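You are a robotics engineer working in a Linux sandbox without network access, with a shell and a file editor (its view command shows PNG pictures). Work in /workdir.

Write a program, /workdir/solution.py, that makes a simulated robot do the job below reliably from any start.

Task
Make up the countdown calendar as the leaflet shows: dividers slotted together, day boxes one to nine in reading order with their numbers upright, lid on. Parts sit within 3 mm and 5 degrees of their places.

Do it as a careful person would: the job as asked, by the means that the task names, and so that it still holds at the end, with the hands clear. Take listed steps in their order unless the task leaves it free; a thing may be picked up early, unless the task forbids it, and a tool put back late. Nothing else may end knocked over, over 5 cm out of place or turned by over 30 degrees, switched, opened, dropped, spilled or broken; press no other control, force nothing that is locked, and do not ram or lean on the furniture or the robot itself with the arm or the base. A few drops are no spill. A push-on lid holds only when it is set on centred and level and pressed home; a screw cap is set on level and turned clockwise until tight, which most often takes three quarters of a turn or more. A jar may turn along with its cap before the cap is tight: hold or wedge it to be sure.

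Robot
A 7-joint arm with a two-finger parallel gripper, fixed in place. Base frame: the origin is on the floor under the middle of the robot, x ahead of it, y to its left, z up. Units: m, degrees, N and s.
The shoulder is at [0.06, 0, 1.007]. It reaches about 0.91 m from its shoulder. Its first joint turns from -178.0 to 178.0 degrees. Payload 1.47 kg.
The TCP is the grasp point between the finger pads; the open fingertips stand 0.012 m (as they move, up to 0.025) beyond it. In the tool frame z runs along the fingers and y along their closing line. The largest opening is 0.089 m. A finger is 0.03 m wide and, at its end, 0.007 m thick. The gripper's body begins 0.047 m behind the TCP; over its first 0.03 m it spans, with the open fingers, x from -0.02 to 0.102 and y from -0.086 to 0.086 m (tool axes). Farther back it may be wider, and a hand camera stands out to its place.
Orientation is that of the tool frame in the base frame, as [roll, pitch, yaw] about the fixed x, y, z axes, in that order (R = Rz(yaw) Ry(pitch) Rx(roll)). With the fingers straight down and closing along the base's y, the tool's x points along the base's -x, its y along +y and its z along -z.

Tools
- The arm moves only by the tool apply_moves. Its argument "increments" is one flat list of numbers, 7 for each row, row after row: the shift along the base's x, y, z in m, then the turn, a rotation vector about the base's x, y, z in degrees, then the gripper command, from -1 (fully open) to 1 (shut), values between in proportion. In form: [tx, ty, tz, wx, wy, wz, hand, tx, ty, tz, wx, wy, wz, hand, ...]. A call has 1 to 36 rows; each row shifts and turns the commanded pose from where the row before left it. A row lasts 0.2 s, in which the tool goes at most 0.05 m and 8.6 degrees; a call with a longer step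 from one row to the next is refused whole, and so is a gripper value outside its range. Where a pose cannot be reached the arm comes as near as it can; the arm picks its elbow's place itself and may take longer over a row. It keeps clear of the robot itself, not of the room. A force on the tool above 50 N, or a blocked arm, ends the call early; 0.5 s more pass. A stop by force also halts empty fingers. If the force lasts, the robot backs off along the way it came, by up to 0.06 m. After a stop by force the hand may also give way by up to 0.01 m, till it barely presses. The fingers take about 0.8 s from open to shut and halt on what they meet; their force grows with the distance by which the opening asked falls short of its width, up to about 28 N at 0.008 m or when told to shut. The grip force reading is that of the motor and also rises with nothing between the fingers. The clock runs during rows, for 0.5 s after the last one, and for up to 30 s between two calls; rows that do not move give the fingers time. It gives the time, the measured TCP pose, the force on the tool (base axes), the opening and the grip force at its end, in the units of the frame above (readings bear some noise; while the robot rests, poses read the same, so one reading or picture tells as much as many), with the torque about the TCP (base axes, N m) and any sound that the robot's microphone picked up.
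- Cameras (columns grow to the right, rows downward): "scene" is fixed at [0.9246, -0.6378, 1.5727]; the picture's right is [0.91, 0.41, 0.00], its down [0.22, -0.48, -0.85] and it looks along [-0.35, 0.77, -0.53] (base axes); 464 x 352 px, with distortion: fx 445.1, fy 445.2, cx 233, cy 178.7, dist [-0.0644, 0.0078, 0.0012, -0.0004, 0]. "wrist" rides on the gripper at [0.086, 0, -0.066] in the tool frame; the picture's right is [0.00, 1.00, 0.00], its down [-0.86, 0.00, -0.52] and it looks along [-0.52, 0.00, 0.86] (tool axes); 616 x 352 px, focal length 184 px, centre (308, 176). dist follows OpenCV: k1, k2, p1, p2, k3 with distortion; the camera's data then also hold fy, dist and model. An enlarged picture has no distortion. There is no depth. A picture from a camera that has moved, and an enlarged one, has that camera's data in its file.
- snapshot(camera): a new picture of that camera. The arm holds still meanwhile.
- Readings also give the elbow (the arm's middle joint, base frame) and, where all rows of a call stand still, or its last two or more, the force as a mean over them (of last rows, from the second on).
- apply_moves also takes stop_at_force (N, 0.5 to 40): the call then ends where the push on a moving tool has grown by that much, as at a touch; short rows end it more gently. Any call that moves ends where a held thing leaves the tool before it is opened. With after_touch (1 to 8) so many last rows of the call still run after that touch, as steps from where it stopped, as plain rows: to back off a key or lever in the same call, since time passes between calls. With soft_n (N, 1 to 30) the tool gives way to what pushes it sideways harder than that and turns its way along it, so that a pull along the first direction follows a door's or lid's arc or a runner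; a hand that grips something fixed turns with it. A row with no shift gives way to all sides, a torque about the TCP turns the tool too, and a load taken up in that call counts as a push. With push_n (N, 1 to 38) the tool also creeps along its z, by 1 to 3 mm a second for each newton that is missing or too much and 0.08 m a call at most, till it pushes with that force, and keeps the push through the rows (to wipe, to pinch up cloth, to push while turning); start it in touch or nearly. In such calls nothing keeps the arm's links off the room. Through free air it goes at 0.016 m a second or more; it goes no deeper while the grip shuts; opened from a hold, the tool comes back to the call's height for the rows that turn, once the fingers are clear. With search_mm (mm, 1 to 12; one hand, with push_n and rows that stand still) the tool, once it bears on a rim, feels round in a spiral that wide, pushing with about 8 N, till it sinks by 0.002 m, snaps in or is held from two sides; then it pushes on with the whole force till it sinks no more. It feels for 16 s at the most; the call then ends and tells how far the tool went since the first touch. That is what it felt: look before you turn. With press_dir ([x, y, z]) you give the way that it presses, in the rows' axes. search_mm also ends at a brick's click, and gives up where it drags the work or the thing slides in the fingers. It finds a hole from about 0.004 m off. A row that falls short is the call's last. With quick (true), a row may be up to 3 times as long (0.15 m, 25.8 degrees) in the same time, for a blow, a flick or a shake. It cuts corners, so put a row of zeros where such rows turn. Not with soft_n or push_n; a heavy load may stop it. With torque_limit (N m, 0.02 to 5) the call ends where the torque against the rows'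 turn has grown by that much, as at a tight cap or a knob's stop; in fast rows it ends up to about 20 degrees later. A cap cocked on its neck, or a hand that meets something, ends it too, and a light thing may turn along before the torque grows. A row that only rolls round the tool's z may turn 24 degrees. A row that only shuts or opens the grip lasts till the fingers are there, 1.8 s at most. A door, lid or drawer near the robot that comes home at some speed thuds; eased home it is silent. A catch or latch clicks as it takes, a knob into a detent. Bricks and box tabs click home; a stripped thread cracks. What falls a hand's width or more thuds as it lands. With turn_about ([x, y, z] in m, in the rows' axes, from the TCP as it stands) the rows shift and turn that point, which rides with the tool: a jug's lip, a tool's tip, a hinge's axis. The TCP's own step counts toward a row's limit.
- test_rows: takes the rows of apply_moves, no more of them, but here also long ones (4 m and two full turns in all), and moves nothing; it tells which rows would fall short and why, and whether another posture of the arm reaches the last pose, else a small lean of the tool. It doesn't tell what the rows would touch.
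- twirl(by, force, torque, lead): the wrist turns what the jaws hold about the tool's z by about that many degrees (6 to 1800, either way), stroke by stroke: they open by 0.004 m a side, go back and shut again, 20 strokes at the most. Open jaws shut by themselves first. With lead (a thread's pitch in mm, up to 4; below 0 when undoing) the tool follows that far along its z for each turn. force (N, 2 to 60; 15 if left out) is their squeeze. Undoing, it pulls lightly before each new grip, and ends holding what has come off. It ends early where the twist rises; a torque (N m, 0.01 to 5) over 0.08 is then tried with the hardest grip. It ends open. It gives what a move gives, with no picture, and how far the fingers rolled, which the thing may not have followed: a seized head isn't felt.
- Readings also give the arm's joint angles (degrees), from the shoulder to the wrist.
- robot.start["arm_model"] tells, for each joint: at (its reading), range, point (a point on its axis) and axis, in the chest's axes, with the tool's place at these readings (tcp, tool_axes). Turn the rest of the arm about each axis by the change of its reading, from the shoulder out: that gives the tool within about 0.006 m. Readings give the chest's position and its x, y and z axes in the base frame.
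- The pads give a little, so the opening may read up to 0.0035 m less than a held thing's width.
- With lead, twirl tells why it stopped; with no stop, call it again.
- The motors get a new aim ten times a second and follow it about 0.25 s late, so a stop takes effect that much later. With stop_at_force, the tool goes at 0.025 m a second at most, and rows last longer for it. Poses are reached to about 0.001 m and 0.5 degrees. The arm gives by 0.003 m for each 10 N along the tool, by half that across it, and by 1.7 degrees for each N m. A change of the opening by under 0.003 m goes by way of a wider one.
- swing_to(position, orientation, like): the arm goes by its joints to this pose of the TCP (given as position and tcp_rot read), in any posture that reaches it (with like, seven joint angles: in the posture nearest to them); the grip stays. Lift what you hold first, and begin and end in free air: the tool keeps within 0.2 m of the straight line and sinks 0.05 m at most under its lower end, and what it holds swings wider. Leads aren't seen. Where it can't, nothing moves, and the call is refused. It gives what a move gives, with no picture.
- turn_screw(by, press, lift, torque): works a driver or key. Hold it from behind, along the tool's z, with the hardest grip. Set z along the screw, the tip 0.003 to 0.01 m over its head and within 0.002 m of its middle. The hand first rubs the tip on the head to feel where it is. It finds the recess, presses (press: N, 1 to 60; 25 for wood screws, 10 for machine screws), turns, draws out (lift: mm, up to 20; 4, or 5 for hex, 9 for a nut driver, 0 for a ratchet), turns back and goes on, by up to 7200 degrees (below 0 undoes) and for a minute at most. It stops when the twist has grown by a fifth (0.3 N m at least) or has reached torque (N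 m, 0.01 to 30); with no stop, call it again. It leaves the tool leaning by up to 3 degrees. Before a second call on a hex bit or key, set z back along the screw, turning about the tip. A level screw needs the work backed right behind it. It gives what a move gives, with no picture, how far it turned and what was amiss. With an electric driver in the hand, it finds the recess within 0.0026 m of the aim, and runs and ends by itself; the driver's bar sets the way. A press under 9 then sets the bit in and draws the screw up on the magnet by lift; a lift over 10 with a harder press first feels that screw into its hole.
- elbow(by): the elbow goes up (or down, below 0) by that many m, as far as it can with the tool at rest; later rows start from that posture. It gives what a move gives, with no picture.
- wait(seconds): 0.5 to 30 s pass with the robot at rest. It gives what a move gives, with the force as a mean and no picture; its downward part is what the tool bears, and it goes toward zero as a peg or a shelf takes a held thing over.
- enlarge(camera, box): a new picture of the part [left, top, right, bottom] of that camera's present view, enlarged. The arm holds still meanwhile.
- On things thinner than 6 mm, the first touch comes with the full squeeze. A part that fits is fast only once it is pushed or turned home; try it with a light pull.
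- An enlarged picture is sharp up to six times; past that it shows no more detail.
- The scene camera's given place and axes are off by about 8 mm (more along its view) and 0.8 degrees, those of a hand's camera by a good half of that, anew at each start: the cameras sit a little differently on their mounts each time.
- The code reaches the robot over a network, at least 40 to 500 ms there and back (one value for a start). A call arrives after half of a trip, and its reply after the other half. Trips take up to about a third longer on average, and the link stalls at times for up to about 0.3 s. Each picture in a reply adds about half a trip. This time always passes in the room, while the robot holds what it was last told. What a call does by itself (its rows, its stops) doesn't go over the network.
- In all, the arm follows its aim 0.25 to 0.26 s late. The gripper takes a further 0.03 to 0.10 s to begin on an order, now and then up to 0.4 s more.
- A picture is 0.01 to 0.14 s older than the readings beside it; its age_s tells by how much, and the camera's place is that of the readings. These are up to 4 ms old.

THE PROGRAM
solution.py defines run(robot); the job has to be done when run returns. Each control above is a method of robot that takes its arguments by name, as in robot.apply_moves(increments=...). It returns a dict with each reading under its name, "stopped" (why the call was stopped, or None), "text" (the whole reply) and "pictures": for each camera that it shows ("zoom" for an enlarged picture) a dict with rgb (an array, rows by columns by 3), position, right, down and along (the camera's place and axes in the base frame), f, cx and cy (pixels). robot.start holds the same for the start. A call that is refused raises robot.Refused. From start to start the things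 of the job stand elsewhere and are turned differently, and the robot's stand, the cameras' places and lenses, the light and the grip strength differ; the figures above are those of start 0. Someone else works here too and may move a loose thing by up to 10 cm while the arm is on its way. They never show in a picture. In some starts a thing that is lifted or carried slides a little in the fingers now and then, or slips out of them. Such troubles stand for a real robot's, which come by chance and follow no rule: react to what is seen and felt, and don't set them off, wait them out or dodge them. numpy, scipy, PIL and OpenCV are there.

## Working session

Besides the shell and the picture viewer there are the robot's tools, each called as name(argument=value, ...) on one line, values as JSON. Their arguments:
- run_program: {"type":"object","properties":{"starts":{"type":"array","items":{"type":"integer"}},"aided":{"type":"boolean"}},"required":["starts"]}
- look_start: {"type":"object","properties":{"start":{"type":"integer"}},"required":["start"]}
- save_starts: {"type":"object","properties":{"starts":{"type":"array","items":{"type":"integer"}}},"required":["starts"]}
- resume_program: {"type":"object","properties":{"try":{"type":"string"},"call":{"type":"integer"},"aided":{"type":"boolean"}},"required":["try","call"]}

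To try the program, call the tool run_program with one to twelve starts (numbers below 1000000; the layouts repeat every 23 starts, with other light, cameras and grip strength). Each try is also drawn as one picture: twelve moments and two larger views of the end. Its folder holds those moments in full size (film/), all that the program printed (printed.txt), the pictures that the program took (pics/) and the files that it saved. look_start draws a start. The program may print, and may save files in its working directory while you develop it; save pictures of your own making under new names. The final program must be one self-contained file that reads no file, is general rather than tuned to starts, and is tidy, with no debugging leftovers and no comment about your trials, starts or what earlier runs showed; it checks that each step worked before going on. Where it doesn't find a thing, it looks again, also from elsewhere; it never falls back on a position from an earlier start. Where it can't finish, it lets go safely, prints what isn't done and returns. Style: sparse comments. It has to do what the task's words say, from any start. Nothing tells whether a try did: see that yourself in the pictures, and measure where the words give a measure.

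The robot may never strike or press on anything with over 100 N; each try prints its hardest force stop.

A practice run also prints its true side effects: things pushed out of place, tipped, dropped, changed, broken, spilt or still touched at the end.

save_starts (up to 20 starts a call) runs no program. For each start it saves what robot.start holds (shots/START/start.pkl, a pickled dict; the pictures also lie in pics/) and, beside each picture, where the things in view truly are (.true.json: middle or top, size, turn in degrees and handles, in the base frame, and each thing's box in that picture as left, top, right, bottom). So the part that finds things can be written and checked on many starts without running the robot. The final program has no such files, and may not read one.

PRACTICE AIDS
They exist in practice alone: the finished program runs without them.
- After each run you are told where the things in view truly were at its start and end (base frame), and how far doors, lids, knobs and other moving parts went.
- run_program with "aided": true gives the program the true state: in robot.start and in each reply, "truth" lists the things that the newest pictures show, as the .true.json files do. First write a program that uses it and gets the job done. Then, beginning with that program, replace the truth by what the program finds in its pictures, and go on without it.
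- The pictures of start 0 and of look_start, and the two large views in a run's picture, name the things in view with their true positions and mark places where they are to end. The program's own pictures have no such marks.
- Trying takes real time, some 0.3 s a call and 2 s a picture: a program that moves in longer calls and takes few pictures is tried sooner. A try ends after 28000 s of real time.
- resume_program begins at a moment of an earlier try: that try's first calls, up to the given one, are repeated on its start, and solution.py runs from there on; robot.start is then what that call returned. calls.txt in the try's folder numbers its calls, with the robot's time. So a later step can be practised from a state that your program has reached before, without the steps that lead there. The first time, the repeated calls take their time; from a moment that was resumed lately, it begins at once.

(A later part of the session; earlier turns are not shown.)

```bash
cd /workdir && cat src/70_job.py
```

```text
RELEASE = 0.0045


def distance_to(blocks, points):
    """The least distance from these points to any of the blocks; negative inside one."""
    least = np.inf
    for pose, half in blocks:
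        q = np.abs((points - pose.p) @ pose.R) - half
        least = min(least, (np.linalg.norm(np.maximum(q, 0), axis=1) + np.minimum(q.max(1), 0)).min())
    return least


def wall_blocks():
    wall = Pose([0, (RIM_OUT + RIM_IN) / 2, -CASE_HEIGHT / 2]), np.array([RIM_OUT, (RIM_OUT - RIM_IN) / 2, CASE_HEIGHT / 2])
    liner = Pose([0, (RIM_IN + LINER_IN) / 2, -CASE_HEIGHT / 2 - LINER_DROP]), np.array([RIM_IN, 0.002, CASE_HEIGHT / 2])
    return [(Pose(R=rz(a)) @ pose, half) for pose, half in (wall, liner) for a in (0, 90, 180, 270)]


class Job:
    def __init__(self, robot):
        self.robot, self.arm = robot, Arm(robot)
        self.board = self.case = self.rack = self.white = None
        self.part = self.grasp = self.held = None
        self.overview, self.racked = [], []
        self.lookouts = cycle([(0, 0.06, 0.35), (0.06, 0.02, 0.35), (-0.06, -0.01, 0.35)])
        self.blocks, self.peak = wall_blocks(), 0.0

    # Moving

    def clear_height(self, tools):
        """How high the TCP has to be for the hand and its load to pass over everything, turned as in these poses."""
        points = HAND if self.held is None else np.vstack([HAND, self.held(self.part.shape)])
        sag = max(-(points @ tool.R[2]).min() for tool in tools)
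        return max(self.board.p[2] + CASE_HEIGHT, self.peak) + 0.019 + max(sag, 0.026)

    def check_hold(self):
        if self.held is not None and self.arm.opening < 0.5 * self.grasp.width:
            part, below = self.part, flat((self.arm.pose @ self.held).p)
            self.held, self.peak = None, self.board.p[2] + part.tallest
            part.near = below + (self.board.p[2] - part.shape[:, 2].min()) * UP
            raise Setback(f"the {part.name} slipped out of the fingers")

    def try_go(self, goal, **options):
        arm = self.arm
        for _ in range(2):
            arrived = arm.move(goal, **options)
            if arrived or "left the tool" not in arm.stopped:
                break
            arm.move(rest=3)
            self.check_hold()
        self.check_hold()
        return arrived

    def go(self, goal, **options):
        if not self.try_go(goal, **options):
            raise Setback(f"a move was stopped: {self.arm.stopped}")

    def unwind(self, goal):
        """Brings the arm into a posture from which it can reach the goal, high over the board's front."""
        arm = self.arm
        flange = flat(arm.shoulder) + 0.4 * arm.outward(goal.p) + (self.board.p[2] + 0.26 + arm.WRIST_BACK) * UP
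        self.try_go(arm.aim.raised(max(flange[2] - arm.WRIST_BACK - arm.aim.p[2], 0)), speed=0.02)
        self.try_go(Pose(flange + arm.WRIST_BACK * arm.aim.R[:, 2], arm.aim.R), speed=0.02, rest=1)
        try:
            arm.swing(Pose(flange + arm.WRIST_BACK * goal.R[:, 2], goal.R))
        except self.robot.Refused as refusal:
            raise Setback(refusal)
        self.check_hold()

    def travel(self, goal, height=0.0, grip=None):
        """Up, across and down."""
        arm = self.arm
        height = max(height, self.clear_height(arm.path_to(goal, 1, 15)))
        pace = dict(grip=grip, rest=1) if self.held is None else dict(speed=0.03, spin=6.0, rest=1)
        if arm.aim.p[2] < height - 0.003:
            self.go(arm.aim.raised(height - arm.aim.p[2]), speed=0.02)
        above = goal.raised(max(height - goal.p[2], 0))
        if not self.try_go(above, **pace):
            self.unwind(above)
            self.go(above, **pace)
        arm.raise_elbow()
        if goal.p[2] < height - 0.001:
            self.go(goal, speed=0.005, stop_at_force=6)

    def look_at(self, points, distance, side=np.zeros(3), slants=(12, 24)):
        """A picture of these points from above and a little to one side, or None if the arm can't get there."""
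        ways = [turn(angle * rz(a)[:, 0])[:, 2] for angle in slants for a in range(0, 360, 45)]
        eyes = [(0.5 * slant(way) + 200 * extra - 200 * way @ side, points.mean(0) + (distance + extra) * way)
                for way in ways for extra in (0, 0.06, 0.12)]
        pose = self.arm.viewpoint(points, eyes, self.clear_height)
        if pose is None:
            return None
        self.travel(pose, grip=SHUT)
        return self.arm.look(points)

    def look_round(self, points, distance, side, apart, slants=(12, 24)):
        """Pictures from this side and from this many degrees to its left and right; none unless there are two."""
        views = [self.look_at(points, distance, rz(a) @ side, slants) for a in (-apart, 0, apart)]
        views = [view for view in views if view is not None]
        return views if len(views) > 1 else []

    # Finding the work

    def find_board(self):
        arm, start = self.arm, self.robot.start["pictures"]
        views = [View(start["scene"]), arm.view(start["wrist"])]
        level = arm.shoulder[2] - 0.26
        self.board, share = find_board(views, level, arm.shoulder)
        for swing in (-40, 0, 40, 80):
            if share > 0.25:
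                return
            eye = flat(arm.shoulder) + 0.4 * rz(swing)[:, 0] + (level + 0.36) * UP
            arm.move(hand_pose(eye, swing - 180, -20 * rz(swing)[:, 1]), rest=1)
            views.append(arm.look())
            self.board, share = find_board(views, level, arm.shoulder)
        if share < 0.15:
            raise Trouble("the project board was not found")

    def look_over(self):
        """Three pictures along the board, each time from somewhere else."""
        arm, board = self.arm, self.board
        R = hand_pose(board.p, board.yaw - 90, 25 * board.R[:, 0]).R
        middle = next(self.lookouts)
        eyes = sorted((board(middle) + x * board.R[:, 0] for x in (-0.28, 0.28)), key=lambda p: np.linalg.norm(p - arm.aim.p))
        self.overview = []
        for eye in (eyes[0], board(middle), eyes[1]):
            self.travel(arm.nearest_reached(Pose(eye - R @ arm.mount.p, R)), grip=SHUT)
            self.overview.append(arm.look())
        return self.overview

    def spot_case(self, heights):
        near = self.board.raised(CASE_HEIGHT)
        score, case = spot_case(self.overview[1], near, 0.17, range(0, 90, 3), heights)
        for view, x in zip(self.overview[::2], (1, -1)):
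            if score < 0.09:
                below = Pose(flat(view.cam.p) + near.p[2] * UP, near.R)
                score, case = max((score, case), spot_case(view, below, 0.17, range(0, 90, 3), heights), key=lambda f: f[0])
        if score < 0.06:
            raise Setback("the case was not found")
        return case

    def calibrate(self):
        """Learns where the hand camera truly sits by looking at the case's rim with the hand turned many ways."""
        arm = self.arm
        self.board, _ = find_board(self.look_over(), self.board.p[2], arm.shoulder)
        case = self.spot_case(np.arange(-0.04, 0.041, 0.01))
        views = []
        for roll, height, lean, ahead in ((0, 0.16, 0, 0.04), (60, 0.14, -18, -0.03), (140, 0.10, 0, 0.02),
                                          (60, 0.09, 0, 0.02), (-60, 0.14, -18, -0.03), (-140, 0.10, 0, 0.02)):
            frame = rz(heading(arm.outward(case.p)) - 180 - roll)
            pose = hand_pose(case.p + frame @ [ahead, 0, height], heading(frame[:, 0]), lean * frame[:, 1])
            self.travel(arm.nearest_reached(pose))
            views.append(arm.look(case(corners(0.1, 0.1, 0, 0))))
        mount, case, error = calibrate(views + self.overview, arm.mount, case)
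        if error > 0.4:
            raise Setback("the pictures of the case do not agree")
        arm.mount, self.case, self.white = mount, case, rim_white(views, case)
        self.board, _ = find_board(self.overview, case.p[2] - CASE_HEIGHT, arm.shoulder)

    def find_label(self):
        """Turns the case's frame so that the label is at its front."""
        arm = self.arm
        walls = [self.case @ Pose(R=rz(a)) for a in (0, 90, 180, 270)]
        shares = []
        for wall in sorted(walls, key=lambda wall: -wall.R[:, 1] @ arm.outward(wall.p)):
            points = wall(corners(RIM_OUT, 0, -CASE_HEIGHT, 0) + [0, -RIM_OUT, 0])
            eyes = [(200 * abs(x) + 100 * z, wall([x, -RIM_OUT - y, z]))
                    for x in (0, -0.06, 0.06) for y, z in ((0.10, 0.16), (0.07, 0.18), (0.10, 0.24))]
            pose = arm.viewpoint(points, eyes, self.clear_height)
            if pose is not None:
                self.travel(pose)
                shares.append((label_share(arm.look(points), wall, self.white), wall))
                if shares[-1][0] > 0.55:
                    break
        share, wall = max(shares, key=lambda s: s[0], default=(0, None))
        if share < 0.3:
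            raise Setback("the case's label was not found")
        self.case = wall

    def find_case(self):
        """Finds the case anew after it has been moved."""
        self.look_over()
        case = self.spot_case([0])
        view = self.look_at(case(corners(0.1, 0.1, 0, 0)), 0.24)
        if view is None:
            raise Setback("the case is out of reach")
        case, support = fit_case(view, spot_case(view, case, 0.02, (-3, -1, 1, 3), [0])[1])
        if support < 0.4:
            raise Setback("the case was not found")
        self.case = case
        self.find_label()

    def check_case(self):
        view = self.look_at(self.case(corners(0.1, 0.1, 0, 0)), 0.24)
        case, support = fit_case(view, self.case) if view else (None, 0)
        if support < 0.4:
            self.find_case()
        else:
            self.case = case

    def find_rack(self, expected):
        """Finds the rack by the dividers in it, and notes the kind in each slot. Returns whether it was found."""
        rack = self.rack
        for _ in range(4):
            if rack is None:
                _, rack = max((spot_rack(view, self.board, self.white, self.case) for view in self.overview),
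                              key=lambda f: f[0])
            view = self.look_at(rack(corners(0.09, 0.085, 0, 0)), 0.22)
            if view is not None:
                _, near = spot_rack(view, self.board, self.white, self.case)
                rack, kinds, worth = fit_rack(view, near, self.white, expected)
                if worth > 0.5 and view.inside(view.project(rack(corners(0.082, 0.062, 0, 0)))).all():
                    self.rack, self.racked = rack, kinds
                    return True
                if worth > 0.5:
                    continue
            rack = None
            self.look_over()
        return False

    def clutter(self, views, points):
        """Blocks for the board, the case's floor, the rack, and the boxes that the views show beside these points."""
        blocks = [(self.board.raised(-0.013), np.array([*BOARD_HALF, 0.01])),
                  (self.case.raised(-CASE_DEPTH - 0.013), np.array([RIM_IN, RIM_IN, 0.01]))]
        blocks += rack_blocks(self.rack, self.racked) if self.rack else []
        plan = Plan(Pose(flat(points.mean(0)) + (self.board.p[2] + BOX_HEIGHT - 0.004) * UP), 0.18, 0.18, 0.0025)
        for number in BOX_TINTS:
            (score, point), = spot_box(views, BoxPaint(number, self.white), plan, 1)
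            if score > 0.3 and np.linalg.norm((points - point)[:, :2], axis=1).min() > 0.033:
                blocks.append((Pose(point - 0.008 * UP), np.array([0.028, 0.028, 0.02])))
        return blocks

    # Planning

    def clearance(self, tool, opening):
        points = tool(hand_points(opening))
        body = tool(HAND[HAND[:, 2] < -0.04])
        return min(distance_to(self.blocks, self.case.inv()(points)), points[:, 2].min() - self.board.p[2] + BOARD_THICK,
                   body[:, 2].min() - self.board.p[2] - BOX_HEIGHT - KNOB_HEIGHT)

    def trespass(self, tool):
        """How far the hand reaches past the board's ends, or into the room behind it where the leaflet leans."""
        x, y, z = self.board.inv()(tool(HAND)).T
        behind = (y - BOARD_HALF[1] - 0.05 - 0.5 * z)[np.abs(x) < 0.35]
        return max(behind.max(initial=0), np.abs(x).max() - BOARD_HALF[0] - 0.19)

    def can_work(self, tool, opening):
        return self.arm.reaches(tool) and self.arm.reaches(tool.raised(0.07)) and self.clearance(tool, opening) > 0.0015

    def can_grasp(self, part, tool, width):
        return slant(-tool.R[:, 2]) < part.steepest and self.can_work(tool, width + part.room + 0.002)

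    def seat_for(self, part, held, margin=0.0):
        """A seat that the part can be put into as it is held, or None."""
        tools = [(seat, self.case @ seat @ held.inv()) for seat in part.seats]
        tools.sort(key=lambda t: abs(self.arm.roll(t[1])))
        return next((seat for seat, tool in tools if self.can_work(tool, part.width + RELEASE + margin)), None)

    def parking_tool(self, poses, held, opening):
        """The easiest pose of the hand that brings what it holds to one of these poses, or None."""
        tools = [pose @ held.inv() for pose in poses]
        tools = sorted((tool for tool in tools if tool.R[2, 2] < 0), key=lambda tool: abs(self.arm.roll(tool)))
        return next((tool for tool in tools if self.can_work(tool, opening) and self.trespass(tool) < 0.01), None)

    def choose_grasp(self, part, pose):
        def first_cost(grasp):
            tool = pose @ grasp.tool
            tried = sum(np.all(np.abs(step(tool, failed)) < [0.01] * 3 + [20] * 3) for failed in part.failed)
            return grasp.cost + 0.03 * abs(self.arm.roll(tool)) + 120 * tried

        best = (np.inf, None)
        grasps = (grasp for grasp in part.grasps() if slant(-pose.R @ grasp.tool.R[:, 2]) < part.steepest)
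        for cost, grasp in sorted(((first_cost(grasp), grasp) for grasp in grasps), key=lambda option: option[0]):
            if cost >= best[0]:
                break
            tool = pose @ grasp.tool
            if self.can_grasp(part, tool, grasp.width):
                overlap = max(0.002 - distance_to(part.clutter, tool(hand_points(grasp.width + part.room))), 0)
                cost += 1500 * self.trespass(tool) + 40 * (overlap > 0) + 5000 * overlap
                if cost < best[0]:
                    best = min(best, (cost + part.onward_cost(grasp), grasp), key=lambda option: option[0])
        return best[1]

    # Handling

    def pick(self, part):
        arm = self.arm
        pose = part.locate()
        part.near, part.parked = pose.p, None
        grasp = self.choose_grasp(part, pose)
        if grasp is None:
            self.nudge(pose(part.shape))
            raise Setback(f"the fingers could not get round the {part.name}")
        vantage = part.vantage(pose, grasp.tool)
        self.travel(vantage, grip=grip_for(grasp.width + part.room))
        arm.settle(vantage, 0.0015)
        pose = part.confirm(pose)
        if pose is None:
            raise Setback(f"the {part.name} is no longer where it was seen")
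        goal = pose @ grasp.tool
        back, lift = part.ways(pose, goal)
        above = goal.moved(0.55 * part.standoff * back)
        part.failed.append(goal)
        self.go(above, speed=0.005, stop_at_force=4)
        arm.settle(above)
        if arm.move(goal, speed=0.002, stop_at_force=3):
            arm.settle(goal, 0.001)
        elif not arm.is_at(goal, 0.003, 3):
            raise Setback(f"the fingers met something on their way to the {part.name}")
        if grasp.feel:
            arm.move(arm.aim @ Pose(grasp.feel * UP), speed=0.0008, stop_at_force=3)
        arm.set_grip(SHUT)
        if abs(arm.opening - grasp.width) > min(0.003, 0.6 * grasp.width):
            self.let_go()
            raise Setback(f"the grasp of the {part.name} failed")
        part.failed.pop()
        self.part, self.grasp, self.held, self.peak = part, grasp, part.gripped(arm.pose.inv() @ pose), 0.0
        self.go(arm.aim.moved(0.02 * lift), speed=0.004, stop_at_force=12)

    def let_go(self, room=RELEASE):
        self.held = None
        self.arm.move(grip=grip_for(self.arm.opening + room), rest=2)
        self.try_go(self.arm.aim.raised(0.012), speed=0.004)
        self.try_go(self.arm.aim.raised(0.035), speed=0.02, rest=1)

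    def sight(self, part):
        """Hovers over the part's seat and measures the case and the part in the hand. Returns the seat."""
        arm = self.arm
        for _ in range(4):
            seat = self.seat_for(part, self.held)
            if seat is None:
                return None
            hover = (self.case @ seat @ self.held.inv()).raised(part.hover - seat.p[2] - part.shape[:, 2].min())
            if not arm.is_at(hover.raised(arm.pose.p[2] - hover.p[2]), 0.01, 8):
                self.travel(hover, hover.p[2])
            self.go(hover, speed=0.01, rest=1)
            case, support = fit_case(arm.look(), self.case)
            if support < 0.4:
                self.find_case()
                continue
            self.case = case
            held = part.in_hand(self.held)
            self.go(None, rest=1)
            if held is None:
                return None
            self.held = held
            if self.seat_for(part, held) is seat:
                return seat
        return None

    def lower(self, goal, speed, force):
        """Lowers the held part to the goal. Returns the force on it if it comes to bear on something, or None."""
        arm = self.arm
        for _ in range(5):
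            if self.try_go(goal, speed=speed, stop_at_force=force):
                return None
            if arm.stopped == arm.FELL_SHORT:
                raise Setback(arm.stopped)
            arm.move(arm.aim.raised(-0.0008), rest=5)
            self.check_hold()
            push = np.array(arm.reading["mean force"])
            if push[2] > 1.0 + 0.4 * np.linalg.norm(push[:2]):
                return push
            goal = goal.moved(0.00015 * flat(push))
        return None

    def fingertips_over(self, top):
        """Brings the shut fingertips over the origin of a level frame. Returns the pose in which they touch it."""
        def cost(tool):
            cramped = self.clearance(tool, 0) < 0.0015
            return 20 * slant(-tool.R[:, 2]) + abs(arm.roll(tool) - arm.present_roll) + 1000 * cramped

        arm = self.arm
        tools = [top @ knob_pinch(np.zeros(3), yaw, lean, 0) for lean in range(0, 33, 8) for yaw in (0, 90, 180, 270)]
        tools = [tool for tool in tools if arm.reaches(tool) and arm.reaches(tool.raised(0.07))]
        if not tools:
            raise Setback("a part is out of reach")
        tool = min(tools, key=cost)
        self.travel(tool.raised(0.03), grip=SHUT)
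        return tool

    def lies_flush(self, top, force):
        """Presses on the origin of a level frame, and tells whether the fingertips come to rest there."""
        tool = self.fingertips_over(top)
        if self.lower(tool.raised(0.008), 0.004, force) is None:
            self.lower(tool.raised(-0.004 - 0.0003 * force), 0.0008, force)
        height = self.arm.pose.p[2] - tool.p[2]
        self.go(self.arm.aim.raised(0.02), speed=0.005)
        return -0.0035 < height < 0.001

    def nudge(self, body):
        """Draws a part with these corners a little way toward more room, with the fingertips on its top."""
        middle, top = body.mean(0), body[:, 2].max()
        beside = np.abs(self.case.inv()(middle)[:2]).max() - RIM_OUT
        way = np.sign(beside) * (middle - self.case.p) if beside < 0.06 else self.board.p - middle
        tool = self.fingertips_over(Pose(flat(middle) + top * UP, self.case.R))
        if self.lower(tool.raised(middle[2] - top - 0.005), 0.0015, 2) is not None:
            self.try_go(self.arm.aim.moved(0.02 * unit(flat(way))), speed=0.003, stop_at_force=5)
        self.go(self.arm.aim.raised(0.02), speed=0.005)

    def place(self, part):
        """Puts the held part into its seat and returns that seat's pose."""
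        for _ in range(3):
            seat = self.sight(part)
            if seat is None:
                break
            if part.insert(seat):
                self.let_go()
                return self.case @ seat
        self.put_aside()
        raise Setback(f"the {part.name} has to be grasped anew")

    def free_spots(self, radius):
        """Bare places on the board within easy reach, best first."""
        plan = Plan(self.board, *BOARD_HALF, 0.004)
        pictures = [plan.of(view) for view in self.overview]
        colours = tint(np.vstack([image[valid] for image, valid in pictures]))
        paint = Paint(np.median(colours[colours[:, 0] - self.white[0] < -0.15], 0), 0.2)
        bare = sum(valid * (paint(image) - 0.6) for image, valid in pictures) > 0
        room = cv2.distanceTransform(np.pad(bare, 1).astype(np.uint8), cv2.DIST_L2, 3)[1:-1, 1:-1] * plan.step
        span = np.linalg.norm((plan.points - self.arm.shoulder)[..., :2], axis=-1)
        way = np.linalg.norm(plan.points - self.arm.aim.p, axis=-1)
        score = np.minimum(room, radius + 0.015) - 0.5 * np.maximum(np.abs(span - 0.48) - 0.1, 0) - 0.02 * way
        for _ in range(8):
            _, where = best_pixel(score)
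            yield plan.point(*where)
            cv2.circle(score, where, 8, -1, -1)

    def put_aside(self):
        part, held = self.part, self.held
        for poses in part.parking_places():
            tool = self.parking_tool(poses, held, self.grasp.width + part.room)
            if tool is None:
                continue
            self.travel(tool.raised(0.06))
            if self.lower(tool.raised(0.024), 0.005, 4) is None:
                self.arm.settle(tool.raised(0.024))
                self.lower(tool.raised(-0.012), 0.0015, 3)
                self.go(self.arm.aim.raised(0.0007), rest=1)
                part.parked = self.arm.pose @ held
                body = part.parked(part.shape)
                part.near = flat(body.mean(0)) + (self.board.p[2] - part.shape[:, 2].min()) * UP
                self.peak = body[:, 2].max()
                self.let_go(part.room)
                return
        raise Trouble(f"there is no room to set the {part.name} down")

    def install(self, part):
        """Returns whether the part ends in its seat."""
        for _ in range(8):
            try:
                if self.held is None:
                    self.pick(part)
                seat = self.place(part)
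                part.near = seat.p
                if part.seated(seat):
                    self.blocks += part.blocks
                    return True
                print(f"the {part.name} does not sit right")
            except Setback as setback:
                print(setback)
        if self.held is not None:
            self.put_aside()
        return False

    def prepare(self):
        self.find_board()
        self.arm.trespass = self.trespass
        for stage in (self.calibrate, self.find_label):
            for tries_left in (2, 1, 0):
                try:
                    stage()
                    break
                except Setback as setback:
                    if not tries_left:
                        raise Trouble(setback)

    def withdraw(self):
        """Sets down whatever is still held, and lifts the hand clear."""
        arm = self.arm
        if self.held is not None:
            self.held = None
            arm.move(arm.aim.raised(self.board.p[2] - arm.aim.p[2]), speed=0.003, stop_at_force=3)
            self.let_go()
        if self.board is not None:
            arm.move(arm.aim.raised(max(self.board.p[2] + 0.24 - arm.aim.p[2], 0)), speed=0.02, rest=1)


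def run(robot):
    job = Job(robot)
    missing = "everything"
    try:
        job.prepare()
        stages = [[Divider(job, kind, side) for side in (1, -1)] for kind in ("brown", "grey")]
        stages += [[DayBox(job, number) for number in range(1, 10)], [Lid(job)]]
        for parts in stages:
            for part in parts * 2:
                missing = ", ".join(p.name for stage in stages for p in stage if not p.done)
                part.done = part.done or job.install(part)
            if not all(part.done for part in parts):
                break
        missing = ", ".join(p.name for stage in stages for p in stage if not p.done)
    except (Trouble, Setback, robot.Refused) as trouble:
        print(trouble)
    job.withdraw()
    print(f"Not done: {missing}." if missing else "The calendar is made up.")
```

```bash
cd /workdir && cat src/60_parts.py
```

```text
class Setback(Exception):
    """A step went wrong in a way that a new look and a new try can mend."""


# The tool's pose in the part's frame, the width between the pads, and how much further they feel for the ground.
Grasp = namedtuple("Grasp", "cost tool width feel", defaults=[0.0])


def pinch(point, yaw, lean, width):
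    """The tool with its fingertips' middle at the point, leaning about the closing line with the camera's side up."""
    R = rz(yaw) @ DOWN @ turn([0, lean, 0])
    return Pose(point - fingertip(width) * R[:, 2], R)


def knob_pinch(base, yaw, lean, width):
    """A grasp of a knob that keeps the fingertips' lower corner just clear of its base."""
    aside = rz(yaw) @ [-0.006 * np.clip(lean / 25, -1, 1), 0, 0.015 * abs(np.sin(np.radians(lean)))]
    return pinch(base + aside, yaw, lean, width)


class Part:
    """A thing to be put into the case.

    seats are its right poses in the case's frame. gates are the heights above the seat at which it enters a narrow
    place, each with the way to keep to there. play tells in which directions it can be caught at a gate, and by how
    much it is shifted then. centre is the point that the fingers close on, with room to spare before they do.
    A tumbled part is one that has fallen and may lie in any attitude, up to a height of tallest; clutter lies round
    it. The hand slants by steepest at most when it grasps."""
    centre, tallest, steepest = np.zeros(3), 0.0, 53

    def __init__(self, job):
        self.job, self.arm = job, job.arm
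        self.near, self.parked, self.tumbled, self.done = None, None, False, False
        self.failed, self.clutter = [], []

    def onward_cost(self, grasp):
        return 22 * (self.job.seat_for(self, grasp.tool.inv(), 0.003) is None)

    def gripped(self, held):
        """The pose in the tool's frame after the pads have centred and squared the part."""
        axis = held.R[:, 2]
        R = turn(np.degrees(np.cross(axis, unit(axis * [1, 0, 1])))) @ held.R
        return Pose(held(self.centre) * [1, 0, 1] - R @ self.centre, R)

    def vantage(self, pose, grasp):
        """Where the hand takes a last look before it grasps."""
        return (pose @ grasp).raised(self.standoff)

    def ways(self, pose, tool):
        """The direction from which the fingers come, and the one in which they lift."""
        back = -tool.R[:, 2] if self.tumbled else pose.R[:, 2]
        return back, unit(back + UP)

    def in_hand(self, held):
        return held

    def thread(self, seat):
        """Lowers the part through its gates. Returns None if it got home, or else the force that stopped it."""
        job, arm = self.job, self.arm
        goal = job.case @ seat @ job.held.inv()
        legs = []
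        for height, way in self.gates:
            lane = goal.moved(job.case.R @ way)
            legs += [(lane.raised(height + 0.003), 0.003, True), (lane.raised(max(height - 0.003, 0.002)), 0.0008, False)]
        legs += [(goal.raised(0.004), 0.0025, False), (goal.raised(-0.005), 0.001, False)]
        for pose, speed, exact in legs:
            if pose.p[2] > arm.aim.p[2] + 0.001 and not exact:
                continue
            push = job.lower(pose, speed, self.force)
            if push is not None:
                # The part may have slid down between the pads, so it can be home while the hand is still high.
                return None if arm.pose.p[2] < goal.p[2] + 0.011 else push
            if exact:
                arm.settle(pose)
        return None

    def caught_side(self, seat, push):
        """The side or corner at which the part bears, in its own frame."""
        job, arm = self.job, self.arm
        depth = (arm.pose @ job.held)(self.shape)[:, 2].min() - arm.pose.p[2]
        torque = arm.torque() - np.cross(depth * UP, push)
        side = (job.case @ seat).inv()(arm.pose.p + np.cross(UP, torque) / push[2]) * (self.play > 0)
        return np.where(np.abs(side) > 0.45 * np.abs(side).max(), np.sign(side), 0)

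    def insert(self, seat):
        for _ in range(3):
            push = self.thread(seat)
            if push is None:
                return True
            self.job.held = self.job.held @ Pose(self.play * self.caught_side(seat, push))
            self.job.go(self.arm.aim.raised(0.004), speed=0.002)
        return False

    def parking_places(self):
        """Lists of poses on the board; first those from which the part comes to stand upright."""
        def badness(R):
            tilt = Pose(R=R).tilt
            return tilt if tilt < 40 else 100 + abs(tilt - 90)

        spots = list(self.job.free_spots(np.linalg.norm(self.shape[0, :2])))
        for R in sorted((DOWN @ turn([0, lean, 0]) @ self.job.held.R for lean in range(-24, 49, 3)), key=badness):
            body = self.shape @ R.T
            rest = Pose(-flat(body.mean(0)) - body[:, 2].min() * UP, R)
            for spot in spots:
                yield [Pose(spot, rz(a)) @ rest for a in range(0, 360, 20)]


class Divider(Part):
    """One that has fallen flat is taken by its long edges, stood on end against the case's wall and grasped anew by
    its faces. If it can't go in from there, it is first stood across a corner of the case."""
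    width, room, standoff, hover, force = CARD_THICK, 0.014, 0.046, 0.012, 3.0
    tallest, steepest = 2 * CARD_HALF + 0.01, 77
    shape = corners(CARD_HALF, CARD_THICK / 2, -CARD_HEIGHT, 0)
    gates = [(CASE_DEPTH, np.zeros(3))]
    play = np.array([0.0012, 0, 0])

    def __init__(self, job, kind, side):
        super().__init__(job)
        self.kind, self.paint, self.name = kind, card_paint(kind, job.white), f"{kind} divider"
        frame = Pose(R=rz(0 if kind == "brown" else 90))
        self.seats = [frame @ Pose([0, side * PITCH / 2, CARD_HEIGHT - CASE_DEPTH], rz(a)) for a in (0, 180)]
        self.blocks = [(self.seats[0] @ CARD_MIDDLE, np.array([CARD_HALF, CARD_THICK / 2, CARD_HEIGHT / 2]))]
        self.home = self.stations = None

    def locate(self):
        """Looks where it was last left, then in the rack, then all over the board."""
        job = self.job
        self.home, self.stations, self.clutter, self.tumbled = None, None, [], True
        if self.near is not None:
            job.check_case()
            pose = self.parked and self.measure(self.parked) or self.search(self.near) or self.search(self.near, 60, 36)
            if pose:
                return pose
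        if job.find_rack({self.kind, "grey"}) and self.kind in job.racked:
            self.tumbled = False
            return job.rack @ Pose([0, RACK_SLOTS[job.racked.index(self.kind)], 0])
        places = [job.board([x, y, 0]) for x in (-0.3, -0.15, 0, 0.15, 0.3) for y in (-0.07, 0.08)]
        for near in sorted(places, key=lambda place: np.linalg.norm(place - (job.rack or job.case).p)):
            pose = self.search(near)
            if pose:
                return pose
        raise Setback(f"the {self.name} was not found")

    def search(self, near, bearing=0, askew=24):
        job = self.job
        middle = flat(near) + (job.board.p[2] + 0.04) * UP
        side = rz(bearing) @ self.arm.outward(middle)
        views = job.look_round(middle + corners(0.115, 0.115, 0, 0), 0.22, side, 120, (askew - 12, askew))
        axis = np.outer([-0.06, 0, 0.06], [1, 0, 0]) + CARD_MIDDLE.p
        racked = rack_blocks(job.rack, ["any"] * 4) if job.rack else []

        def lies_in(blocks, card):
            return all(distance_to(blocks, card(axis[[i]])) < 0.003 for i in range(3))

        cards = find_loose_cards(views, self.kind, job.white, middle + 0.02 * UP) if views else []
        cards = [card for card in cards if not lies_in(job.blocks, job.case.inv() @ card)]
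        for card in sorted(cards, key=lambda card: lies_in(racked, card))[:2]:
            card = self.measure(card)
            if card:
                self.clutter = [block for block in job.clutter(views, card(axis)) if not lies_in([block], card)]
                return card
        return None

    def measure(self, guess):
        job = self.job
        face = guess.R[:, 1] * np.sign(guess.R[2, 1])
        side = unit(flat(face) + 0.2 * self.arm.outward(guess.p))
        views = job.look_round(guess(self.shape), 0.2, side, 70, (24, 36))
        card, support = fit_loose_card(views, guess, self.kind, job.white) if views else (None, 0)
        if support < 0.5:
            return None
        job.peak = card(self.shape)[:, 2].max()
        plate = card @ CARD_MIDDLE
        if abs(plate.R[2, 2]) < 0.08 and abs(plate.R[2, 1]) > 0.9:
            # One that lies almost flat does lie flat.
            plate = plate.moved(spin=np.degrees(np.cross(plate.R[:, 2], unit(flat(plate.R[:, 2])))))
        return plate @ CARD_MIDDLE.inv()

    def face_pinches(self, leans, places, depth, rolls=(0,)):
        for yaw, lean, along, roll in product((0, 180), leans, places, rolls):
            tool = Pose(R=turn([roll, 0, 0])) @ pinch(np.array([along, 0, -depth]), yaw, lean, self.width)
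            yield Grasp(abs(lean) + 1500 * min(abs(along), 0.005 + abs(along) / 3) + 2 * abs(roll), tool, self.width)

    def edge_pinches(self, places):
        for face, yaw, lean, along in product((90, -90), (0, 180), range(-30, 41, 10), places):
            for depth, feel in ((0.008, 0), (0.005, 0), (0.001, 0.004), (-0.002, 0.006)):
                tool = CARD_MIDDLE @ Pose(R=turn([face, 0, 0])) @ pinch([along, 0, -depth], yaw, lean, CARD_HEIGHT)
                yield Grasp(0.3 * abs(lean) + 300 * abs(along) + 2000 * (0.008 - depth), tool, CARD_HEIGHT, feel)

    def grasps(self):
        if not self.tumbled:
            yield from self.face_pinches(range(0, 36, 5), (0, -0.006, 0.006), 0.02, (0, -4, 4))
            return
        places = np.arange(-3, 4) * 0.015
        over = CARD_MIDDLE @ Pose(R=turn([180, 0, 0])) @ CARD_MIDDLE.inv()
        for grasp in self.face_pinches((-25, *range(-20, 51, 10)), (*places, -0.006, 0.006), 0.015, (0, -12, 12)):
            yield from (grasp, grasp._replace(tool=over @ grasp.tool))
        yield from self.edge_pinches(places)

    def find_stations(self):
        """Lists of poses to set the divider down in, each with the cost of getting from there to its seat."""
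        job = self.job
        across_corner = [job.case @ Pose(R=rz(a)) @ Pose([0, 0.052, CARD_HEIGHT], rz(b))
                         for a, b in product((45, 135, 225, 315), (0, 180))]
        wall = Pose([0, LINER_IN, -LINER_DROP], turn([-5.5, 0, 0]))
        upright = wall @ Pose((CARD_HALF - CASE_DEPTH + LINER_DROP) * UP, turn([0, 90, 0]))
        on_end = [job.case @ Pose(R=rz(a)) @ upright @ Pose(R=turn([b, 0, 0]) @ rz(c)) @ CARD_MIDDLE.inv()
                  for a, b, c in product((0, 90, 180, 270), (0, 180), (0, 180))]

        def within_reach(leans, places):
            tools = [grasp.tool for grasp in self.face_pinches(leans, places, 0.015)]
            return [pose for pose in on_end if any(job.can_grasp(self, pose @ tool, self.width) for tool in tools)]

        return [(40, across_corner), (60, within_reach((-20, -25), [0])), (90, within_reach((40, 50), (-0.03, 0.03)))]

    def onward_cost(self, grasp):
        job, held = self.job, grasp.tool.inv()
        if job.seat_for(self, held, 0.003):
            return 0
        self.stations = self.stations or self.find_stations()
        for cost, poses in self.stations:
            tool = job.parking_tool(poses, held, grasp.width + self.room + 0.002)
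            if tool:
                return cost + 0.5 * slant(-tool.R[:, 2])
        return np.inf

    def vantage(self, pose, grasp):
        """The camera stays over the divider, so that it doesn't see an end face."""
        if self.tumbled:
            return pose @ grasp @ Pose(-self.standoff * UP)
        tool = super().vantage(pose, grasp)
        along = pose.inv()((tool @ self.arm.mount).p)[0]
        return tool.moved((np.clip(along, -0.058, 0.058) - along) * pose.R[:, 0])

    def ways(self, pose, tool):
        return super().ways(pose, tool)[0], UP

    def confirm(self, pose):
        if self.tumbled:
            return pose
        view = self.arm.look(pose(self.shape), 20)
        pose, support = fit_card(view, pose, self.paint)
        ends = [card_end(view, pose, side, 0.0015, self.paint).weight[0] for side in (1, -1)]
        self.home = pose
        return pose if support > 0.5 and min(ends) > 0.5 else None

    def gripped(self, held):
        axis = held.R[:, np.abs(held.R[1]).argmax()]
        R = turn(np.degrees(np.cross(axis * np.sign(axis[1]), [0, 1, 0]))) @ held.R
        return Pose((held @ CARD_MIDDLE).p * [1, 0, 1], R) @ CARD_MIDDLE.inv()

    def parking_places(self):
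        if self.home and self.job.seat_for(self, self.job.held):
            yield [self.home]
        yield from (poses for _, poses in self.find_stations())

    def seated(self, seat):
        return self.job.lies_flush(seat, 5)


class DayBox(Part):
    width, room, standoff, hover, force = 2 * KNOB_RADIUS, 0.015, 0.040, 0.012, 2.5
    shape = corners(BOX_HALF, BOX_HALF, -BOX_HEIGHT, 0)
    surroundings = corners(0.05, 0.05, -0.02, 0)
    centre = KNOB_AT + 0.006 * UP
    play = np.array([0.0008, 0.0008, 0])

    def __init__(self, job, number):
        super().__init__(job)
        self.paint, self.name = BoxPaint(number, job.white), f"day box {number}"
        cell = np.array([(number - 1) % 3 - 1, 1 - (number - 1) // 3, 0])
        self.seat = Pose(PITCH * cell + (BOX_HEIGHT - CASE_DEPTH) * UP)
        self.gates = [(CASE_DEPTH - LINER_DROP, -0.001 * cell)] * int(cell.any()) + [(CARD_HEIGHT, 0.0004 * cell)]
        self.blocks = [(self.seat @ Pose(BOX_MIDDLE), np.array([BOX_HALF, BOX_HALF, BOX_HEIGHT / 2])),
                       (self.seat @ Pose(self.centre), np.array([KNOB_RADIUS, KNOB_RADIUS, KNOB_HEIGHT / 2]))]
        self.view, self.vain = None, []

    @property
    def seats(self):
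        """A tumbled box has to be set down the right way up and found anew before it can go in."""
        return [] if self.tumbled else [self.seat]

    def gripped(self, held):
        return held if self.tumbled else super().gripped(held)

    def spot(self, views, count):
        """Places far off the board, and those that were looked at in vain, come last."""
        board = self.job.board
        plan = Plan(board @ Pose([0, 0.07, BOX_HEIGHT - 0.004]), 0.56, 0.28, 0.0025)
        doubt = 3 * np.clip(np.abs(board.inv()(plan.points)[..., :2]) - BOARD_HALF - 0.03, 0, 0.1).max(-1)
        for point in self.vain:
            doubt += 0.3 * (np.linalg.norm(plan.points - point, axis=-1) < 0.04)
        return [point + 0.004 * UP for score, point in spot_box(views, self.paint, plan, count, doubt) if score > 0]

    def places(self):
        yield from self.spot(self.job.overview, 2) if self.near is None else [self.near]
        yield from self.spot(self.job.look_over(), 5)

    def upright_box(self, view, near):
        pose, support = find_box(view, self.paint, near, 0.025)
        self.view, self.tumbled = view, False
        return pose if support > 0.55 and number_by_colour(view, pose, self.job.white) == self.paint.number else None

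    def any_box(self, view, near):
        """A box in any attitude, looked at from three sides that the case doesn't hide."""
        job, paint = self.job, BoxPaint(self.paint.number, self.job.white, 0.91)
        (score, near), = spot_box([view], paint, Plan(Pose(near), 0.09, 0.09, 0.002), 1)
        if score < 0.12:
            return None
        away = max((job.case.R @ rz(a)[:, 0] for a in (0, 90, 180, 270)), key=lambda way: way @ (near - job.case.p))
        views = job.look_round(near + self.surroundings, 0.18, away, 80)
        if not views:
            return None
        pose, support = find_tumbled_box(views, paint, near, job.white, job.case)
        for view in views:
            upright = self.upright_box(view, pose(BOX_MIDDLE) - BOX_MIDDLE if support > 0.5 else near)
            if upright and fit_box(views, upright, paint, knob=False)[1] > support - 0.1:
                return upright
        self.tumbled = True
        return pose if support > 0.5 else None

    def locate(self):
        untouched = self.near is None
        for near in self.places():
            view = self.job.look_at(near + self.surroundings, 0.18)
            pose = view and (untouched and self.upright_box(view, near) or self.any_box(view, near))
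            if pose:
                return pose
            self.vain.append(near)
        raise Setback(f"{self.name} was not found")

    def grasps(self):
        for yaw in range(0, 360, 15):
            for lean in (0, 6, 12, 18, 24, 30, 36, 42, -10, -20):
                cost = 1.5 * abs(lean) + 0.1 * abs(wrap(yaw, 90))
                yield Grasp(cost, knob_pinch(KNOB_AT + 0.002 * UP, yaw, lean, self.width), self.width)
        if self.tumbled:
            yield from self.righting_grasps()

    def righting_grasps(self):
        def awkward(lean):
            """The hand can lean further with its camera on the upper side."""
            return 0.1 * abs(lean) + max(abs(lean) - (80 if lean > 0 else 55), 0)

        for yaw, lean in product(range(0, 360, 15), (50, 60, 70, 80, 90, -40, -50, -60, -70, -80, -90)):
            yield Grasp(85 + awkward(lean), knob_pinch(0.002 * UP, yaw, lean, self.width), self.width)
        for yaw, lean, shift in product(range(0, 360, 90), range(-170, 181, 10), (0, 0.009, -0.009)):
            tool = pinch(BOX_MIDDLE + shift * UP, yaw, lean, 2 * BOX_HALF)
            yield Grasp(70 + awkward(lean) + 1000 * abs(shift), tool.moved(-0.005 * tool.R[:, 2]), 2 * BOX_HALF)
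        for yaw, lean in product((0, 180), range(0, 360, 15)):
            tool = Pose(R=turn([90, 0, 0])) @ pinch(np.zeros(3), yaw, lean, BOX_HEIGHT)
            yield Grasp(170 + abs(wrap(lean, 90)), tool.moved(BOX_MIDDLE - 0.01 * tool.R[:, 2]), BOX_HEIGHT)

    def confirm(self, pose):
        if self.tumbled:
            return pose
        view = self.arm.look(pose(self.shape), 20)
        alone, support = fit_box([view], pose, self.paint, (4, 4, 2, 2, 2, 4))
        both, agreement = fit_box([view, self.view], alone, self.paint, reaches=(0.0015, 0.001, 0.0007))
        return both if min(support, agreement) > 0.5 else None

    def in_hand(self, held):
        tool = self.arm.pose
        view = self.arm.look((tool @ held)(self.shape), 20)
        best = (None, 0.45)
        for slide, pitch, spin in [(0, 0, 0), (4, 0, 0), (0, 12, 0), (0, -12, 0), (0, 0, 12), (0, 0, -12)]:
            start = held.moved([0, 0, slide / 1000], [0, pitch, spin])
            pose, support = fit_box([view], tool @ self.gripped(start), self.paint, (2, 0.3, 2, 0.4, 4, 4), axes=tool.R)
            if support > best[1]:
                best = (tool.inv() @ pose, support)
            if support > 0.75:
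                break
        return best[0]

    def seated(self, seat):
        view = self.arm.look(seat(self.shape), 20)
        pose, support = fit_box([view], seat, self.paint, (2, 2, 1, 1, 1, 2), (0.002, 0.0012, 0.001),
                                hidden=lambda points: points[:, 2] < seat.p[2] - 0.003)
        if number_by_colour(view, pose, self.job.white) != self.paint.number:
            return False
        if support > 0.3 and np.linalg.norm(pose.p - seat.p) < 0.003:
            return True
        return self.job.lies_flush(seat @ Pose(KNOB_AT + KNOB_HEIGHT * UP), 4)


class Lid(Part):
    name = "lid"
    width, room, standoff, hover, force = 2 * LID_KNOB_RADIUS, 0.019, 0.065, 0.05, 2.5
    shape = corners(LID_HALF, LID_HALF, -LID_THICK, 0)
    centre = 0.014 * UP
    seats = [Pose((LID_THICK - LINER_DROP) * UP, rz(a)) for a in (0, 90, 180, 270)]
    blocks = []
    view = None

    def on_case(self, point):
        return np.abs(self.job.case.inv()(point)[:2]).max() < RIM_OUT

    def spot(self, views):
        job = self.job
        found = [spot_lid(view, job.board.raised(LID_THICK), 0.5, 0.26, job.white, job.case) for view in views]
        return [pose.p for score, pose in sorted(found, key=lambda f: -f[0]) if score > 0.15]

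    def places(self):
        if self.near is not None:
            yield self.near
        yield from self.spot(self.job.look_over())
        yield self.job.case.p

    def locate(self):
        job = self.job
        for near in self.places():
            near = flat(near) + (job.case if self.on_case(near) else job.board.raised(LID_THICK)).p[2] * UP
            self.view = job.look_at(near + corners(0.11, 0.11, 0, 0), 0.26)
            if self.view is None:
                continue
            score, pose = spot_lid(self.view, Pose(near), 0.04, 0.04, job.white)
            pose = self.measure([self.view], pose)
            if score > 0.2 and pose is not None:
                return pose
        raise Setback("the lid was not found")

    def measure(self, views, pose):
        pose, knob, edges = fit_lid(views, pose, self.job.white)
        if knob > 0.6 and edges > 0.4:
            return pose
        # The edges of a lid that lies askew on the case don't stand out from the rim.
        return Pose(pose.p, self.job.case.R) if knob > 0.6 and self.on_case(pose.p) else None

    def grasps(self):
        for yaw in range(45, 360, 90):
            for lean in (0, 6, 12, 18, 24, 30, 36):
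                yield Grasp(1.5 * lean, knob_pinch(0.006 * UP, yaw, lean, self.width), self.width)

    def confirm(self, pose):
        return self.measure([self.arm.look(), self.view], pose)

    def insert(self, seat):
        """Dips one corner into the case, slides it into the case's corner and lays the lid down."""
        job, arm = self.job, self.arm
        goal = job.case @ seat
        low = unit(flat((goal @ job.held.inv()).R[:, 1]))
        dip = 2.5 * np.cross(UP, low)
        start = goal.moved(-0.005 * low, dip).raised(LINER_DROP) @ job.held.inv()
        if job.lower(start.raised(0.014), 0.004, self.force) is not None:
            return False
        arm.settle(start.raised(0.014))
        if job.lower(start.raised(-0.004), 0.0008, self.force) is None:
            return False
        touch = arm.pose.p[2] - start.p[2]
        arm.settle(start.raised(touch + 0.0013), 0.0005)
        for shift in (0.0084, -0.0012):
            job.go(arm.aim.moved(shift * low), speed=0.001, rest=1)
        level = goal.moved(0.0022 * low).raised(touch) @ job.held.inv()
        if job.lower(level.raised(0.003), 0.0005, self.force) is None:
            job.lower(level.raised(-0.004), 0.0008, self.force)
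        return arm.pose.p[2] < level.p[2] + 0.002

    def seated(self, seat):
        return self.job.lies_flush(seat.raised(LID_KNOB_HEIGHT), 12)
```

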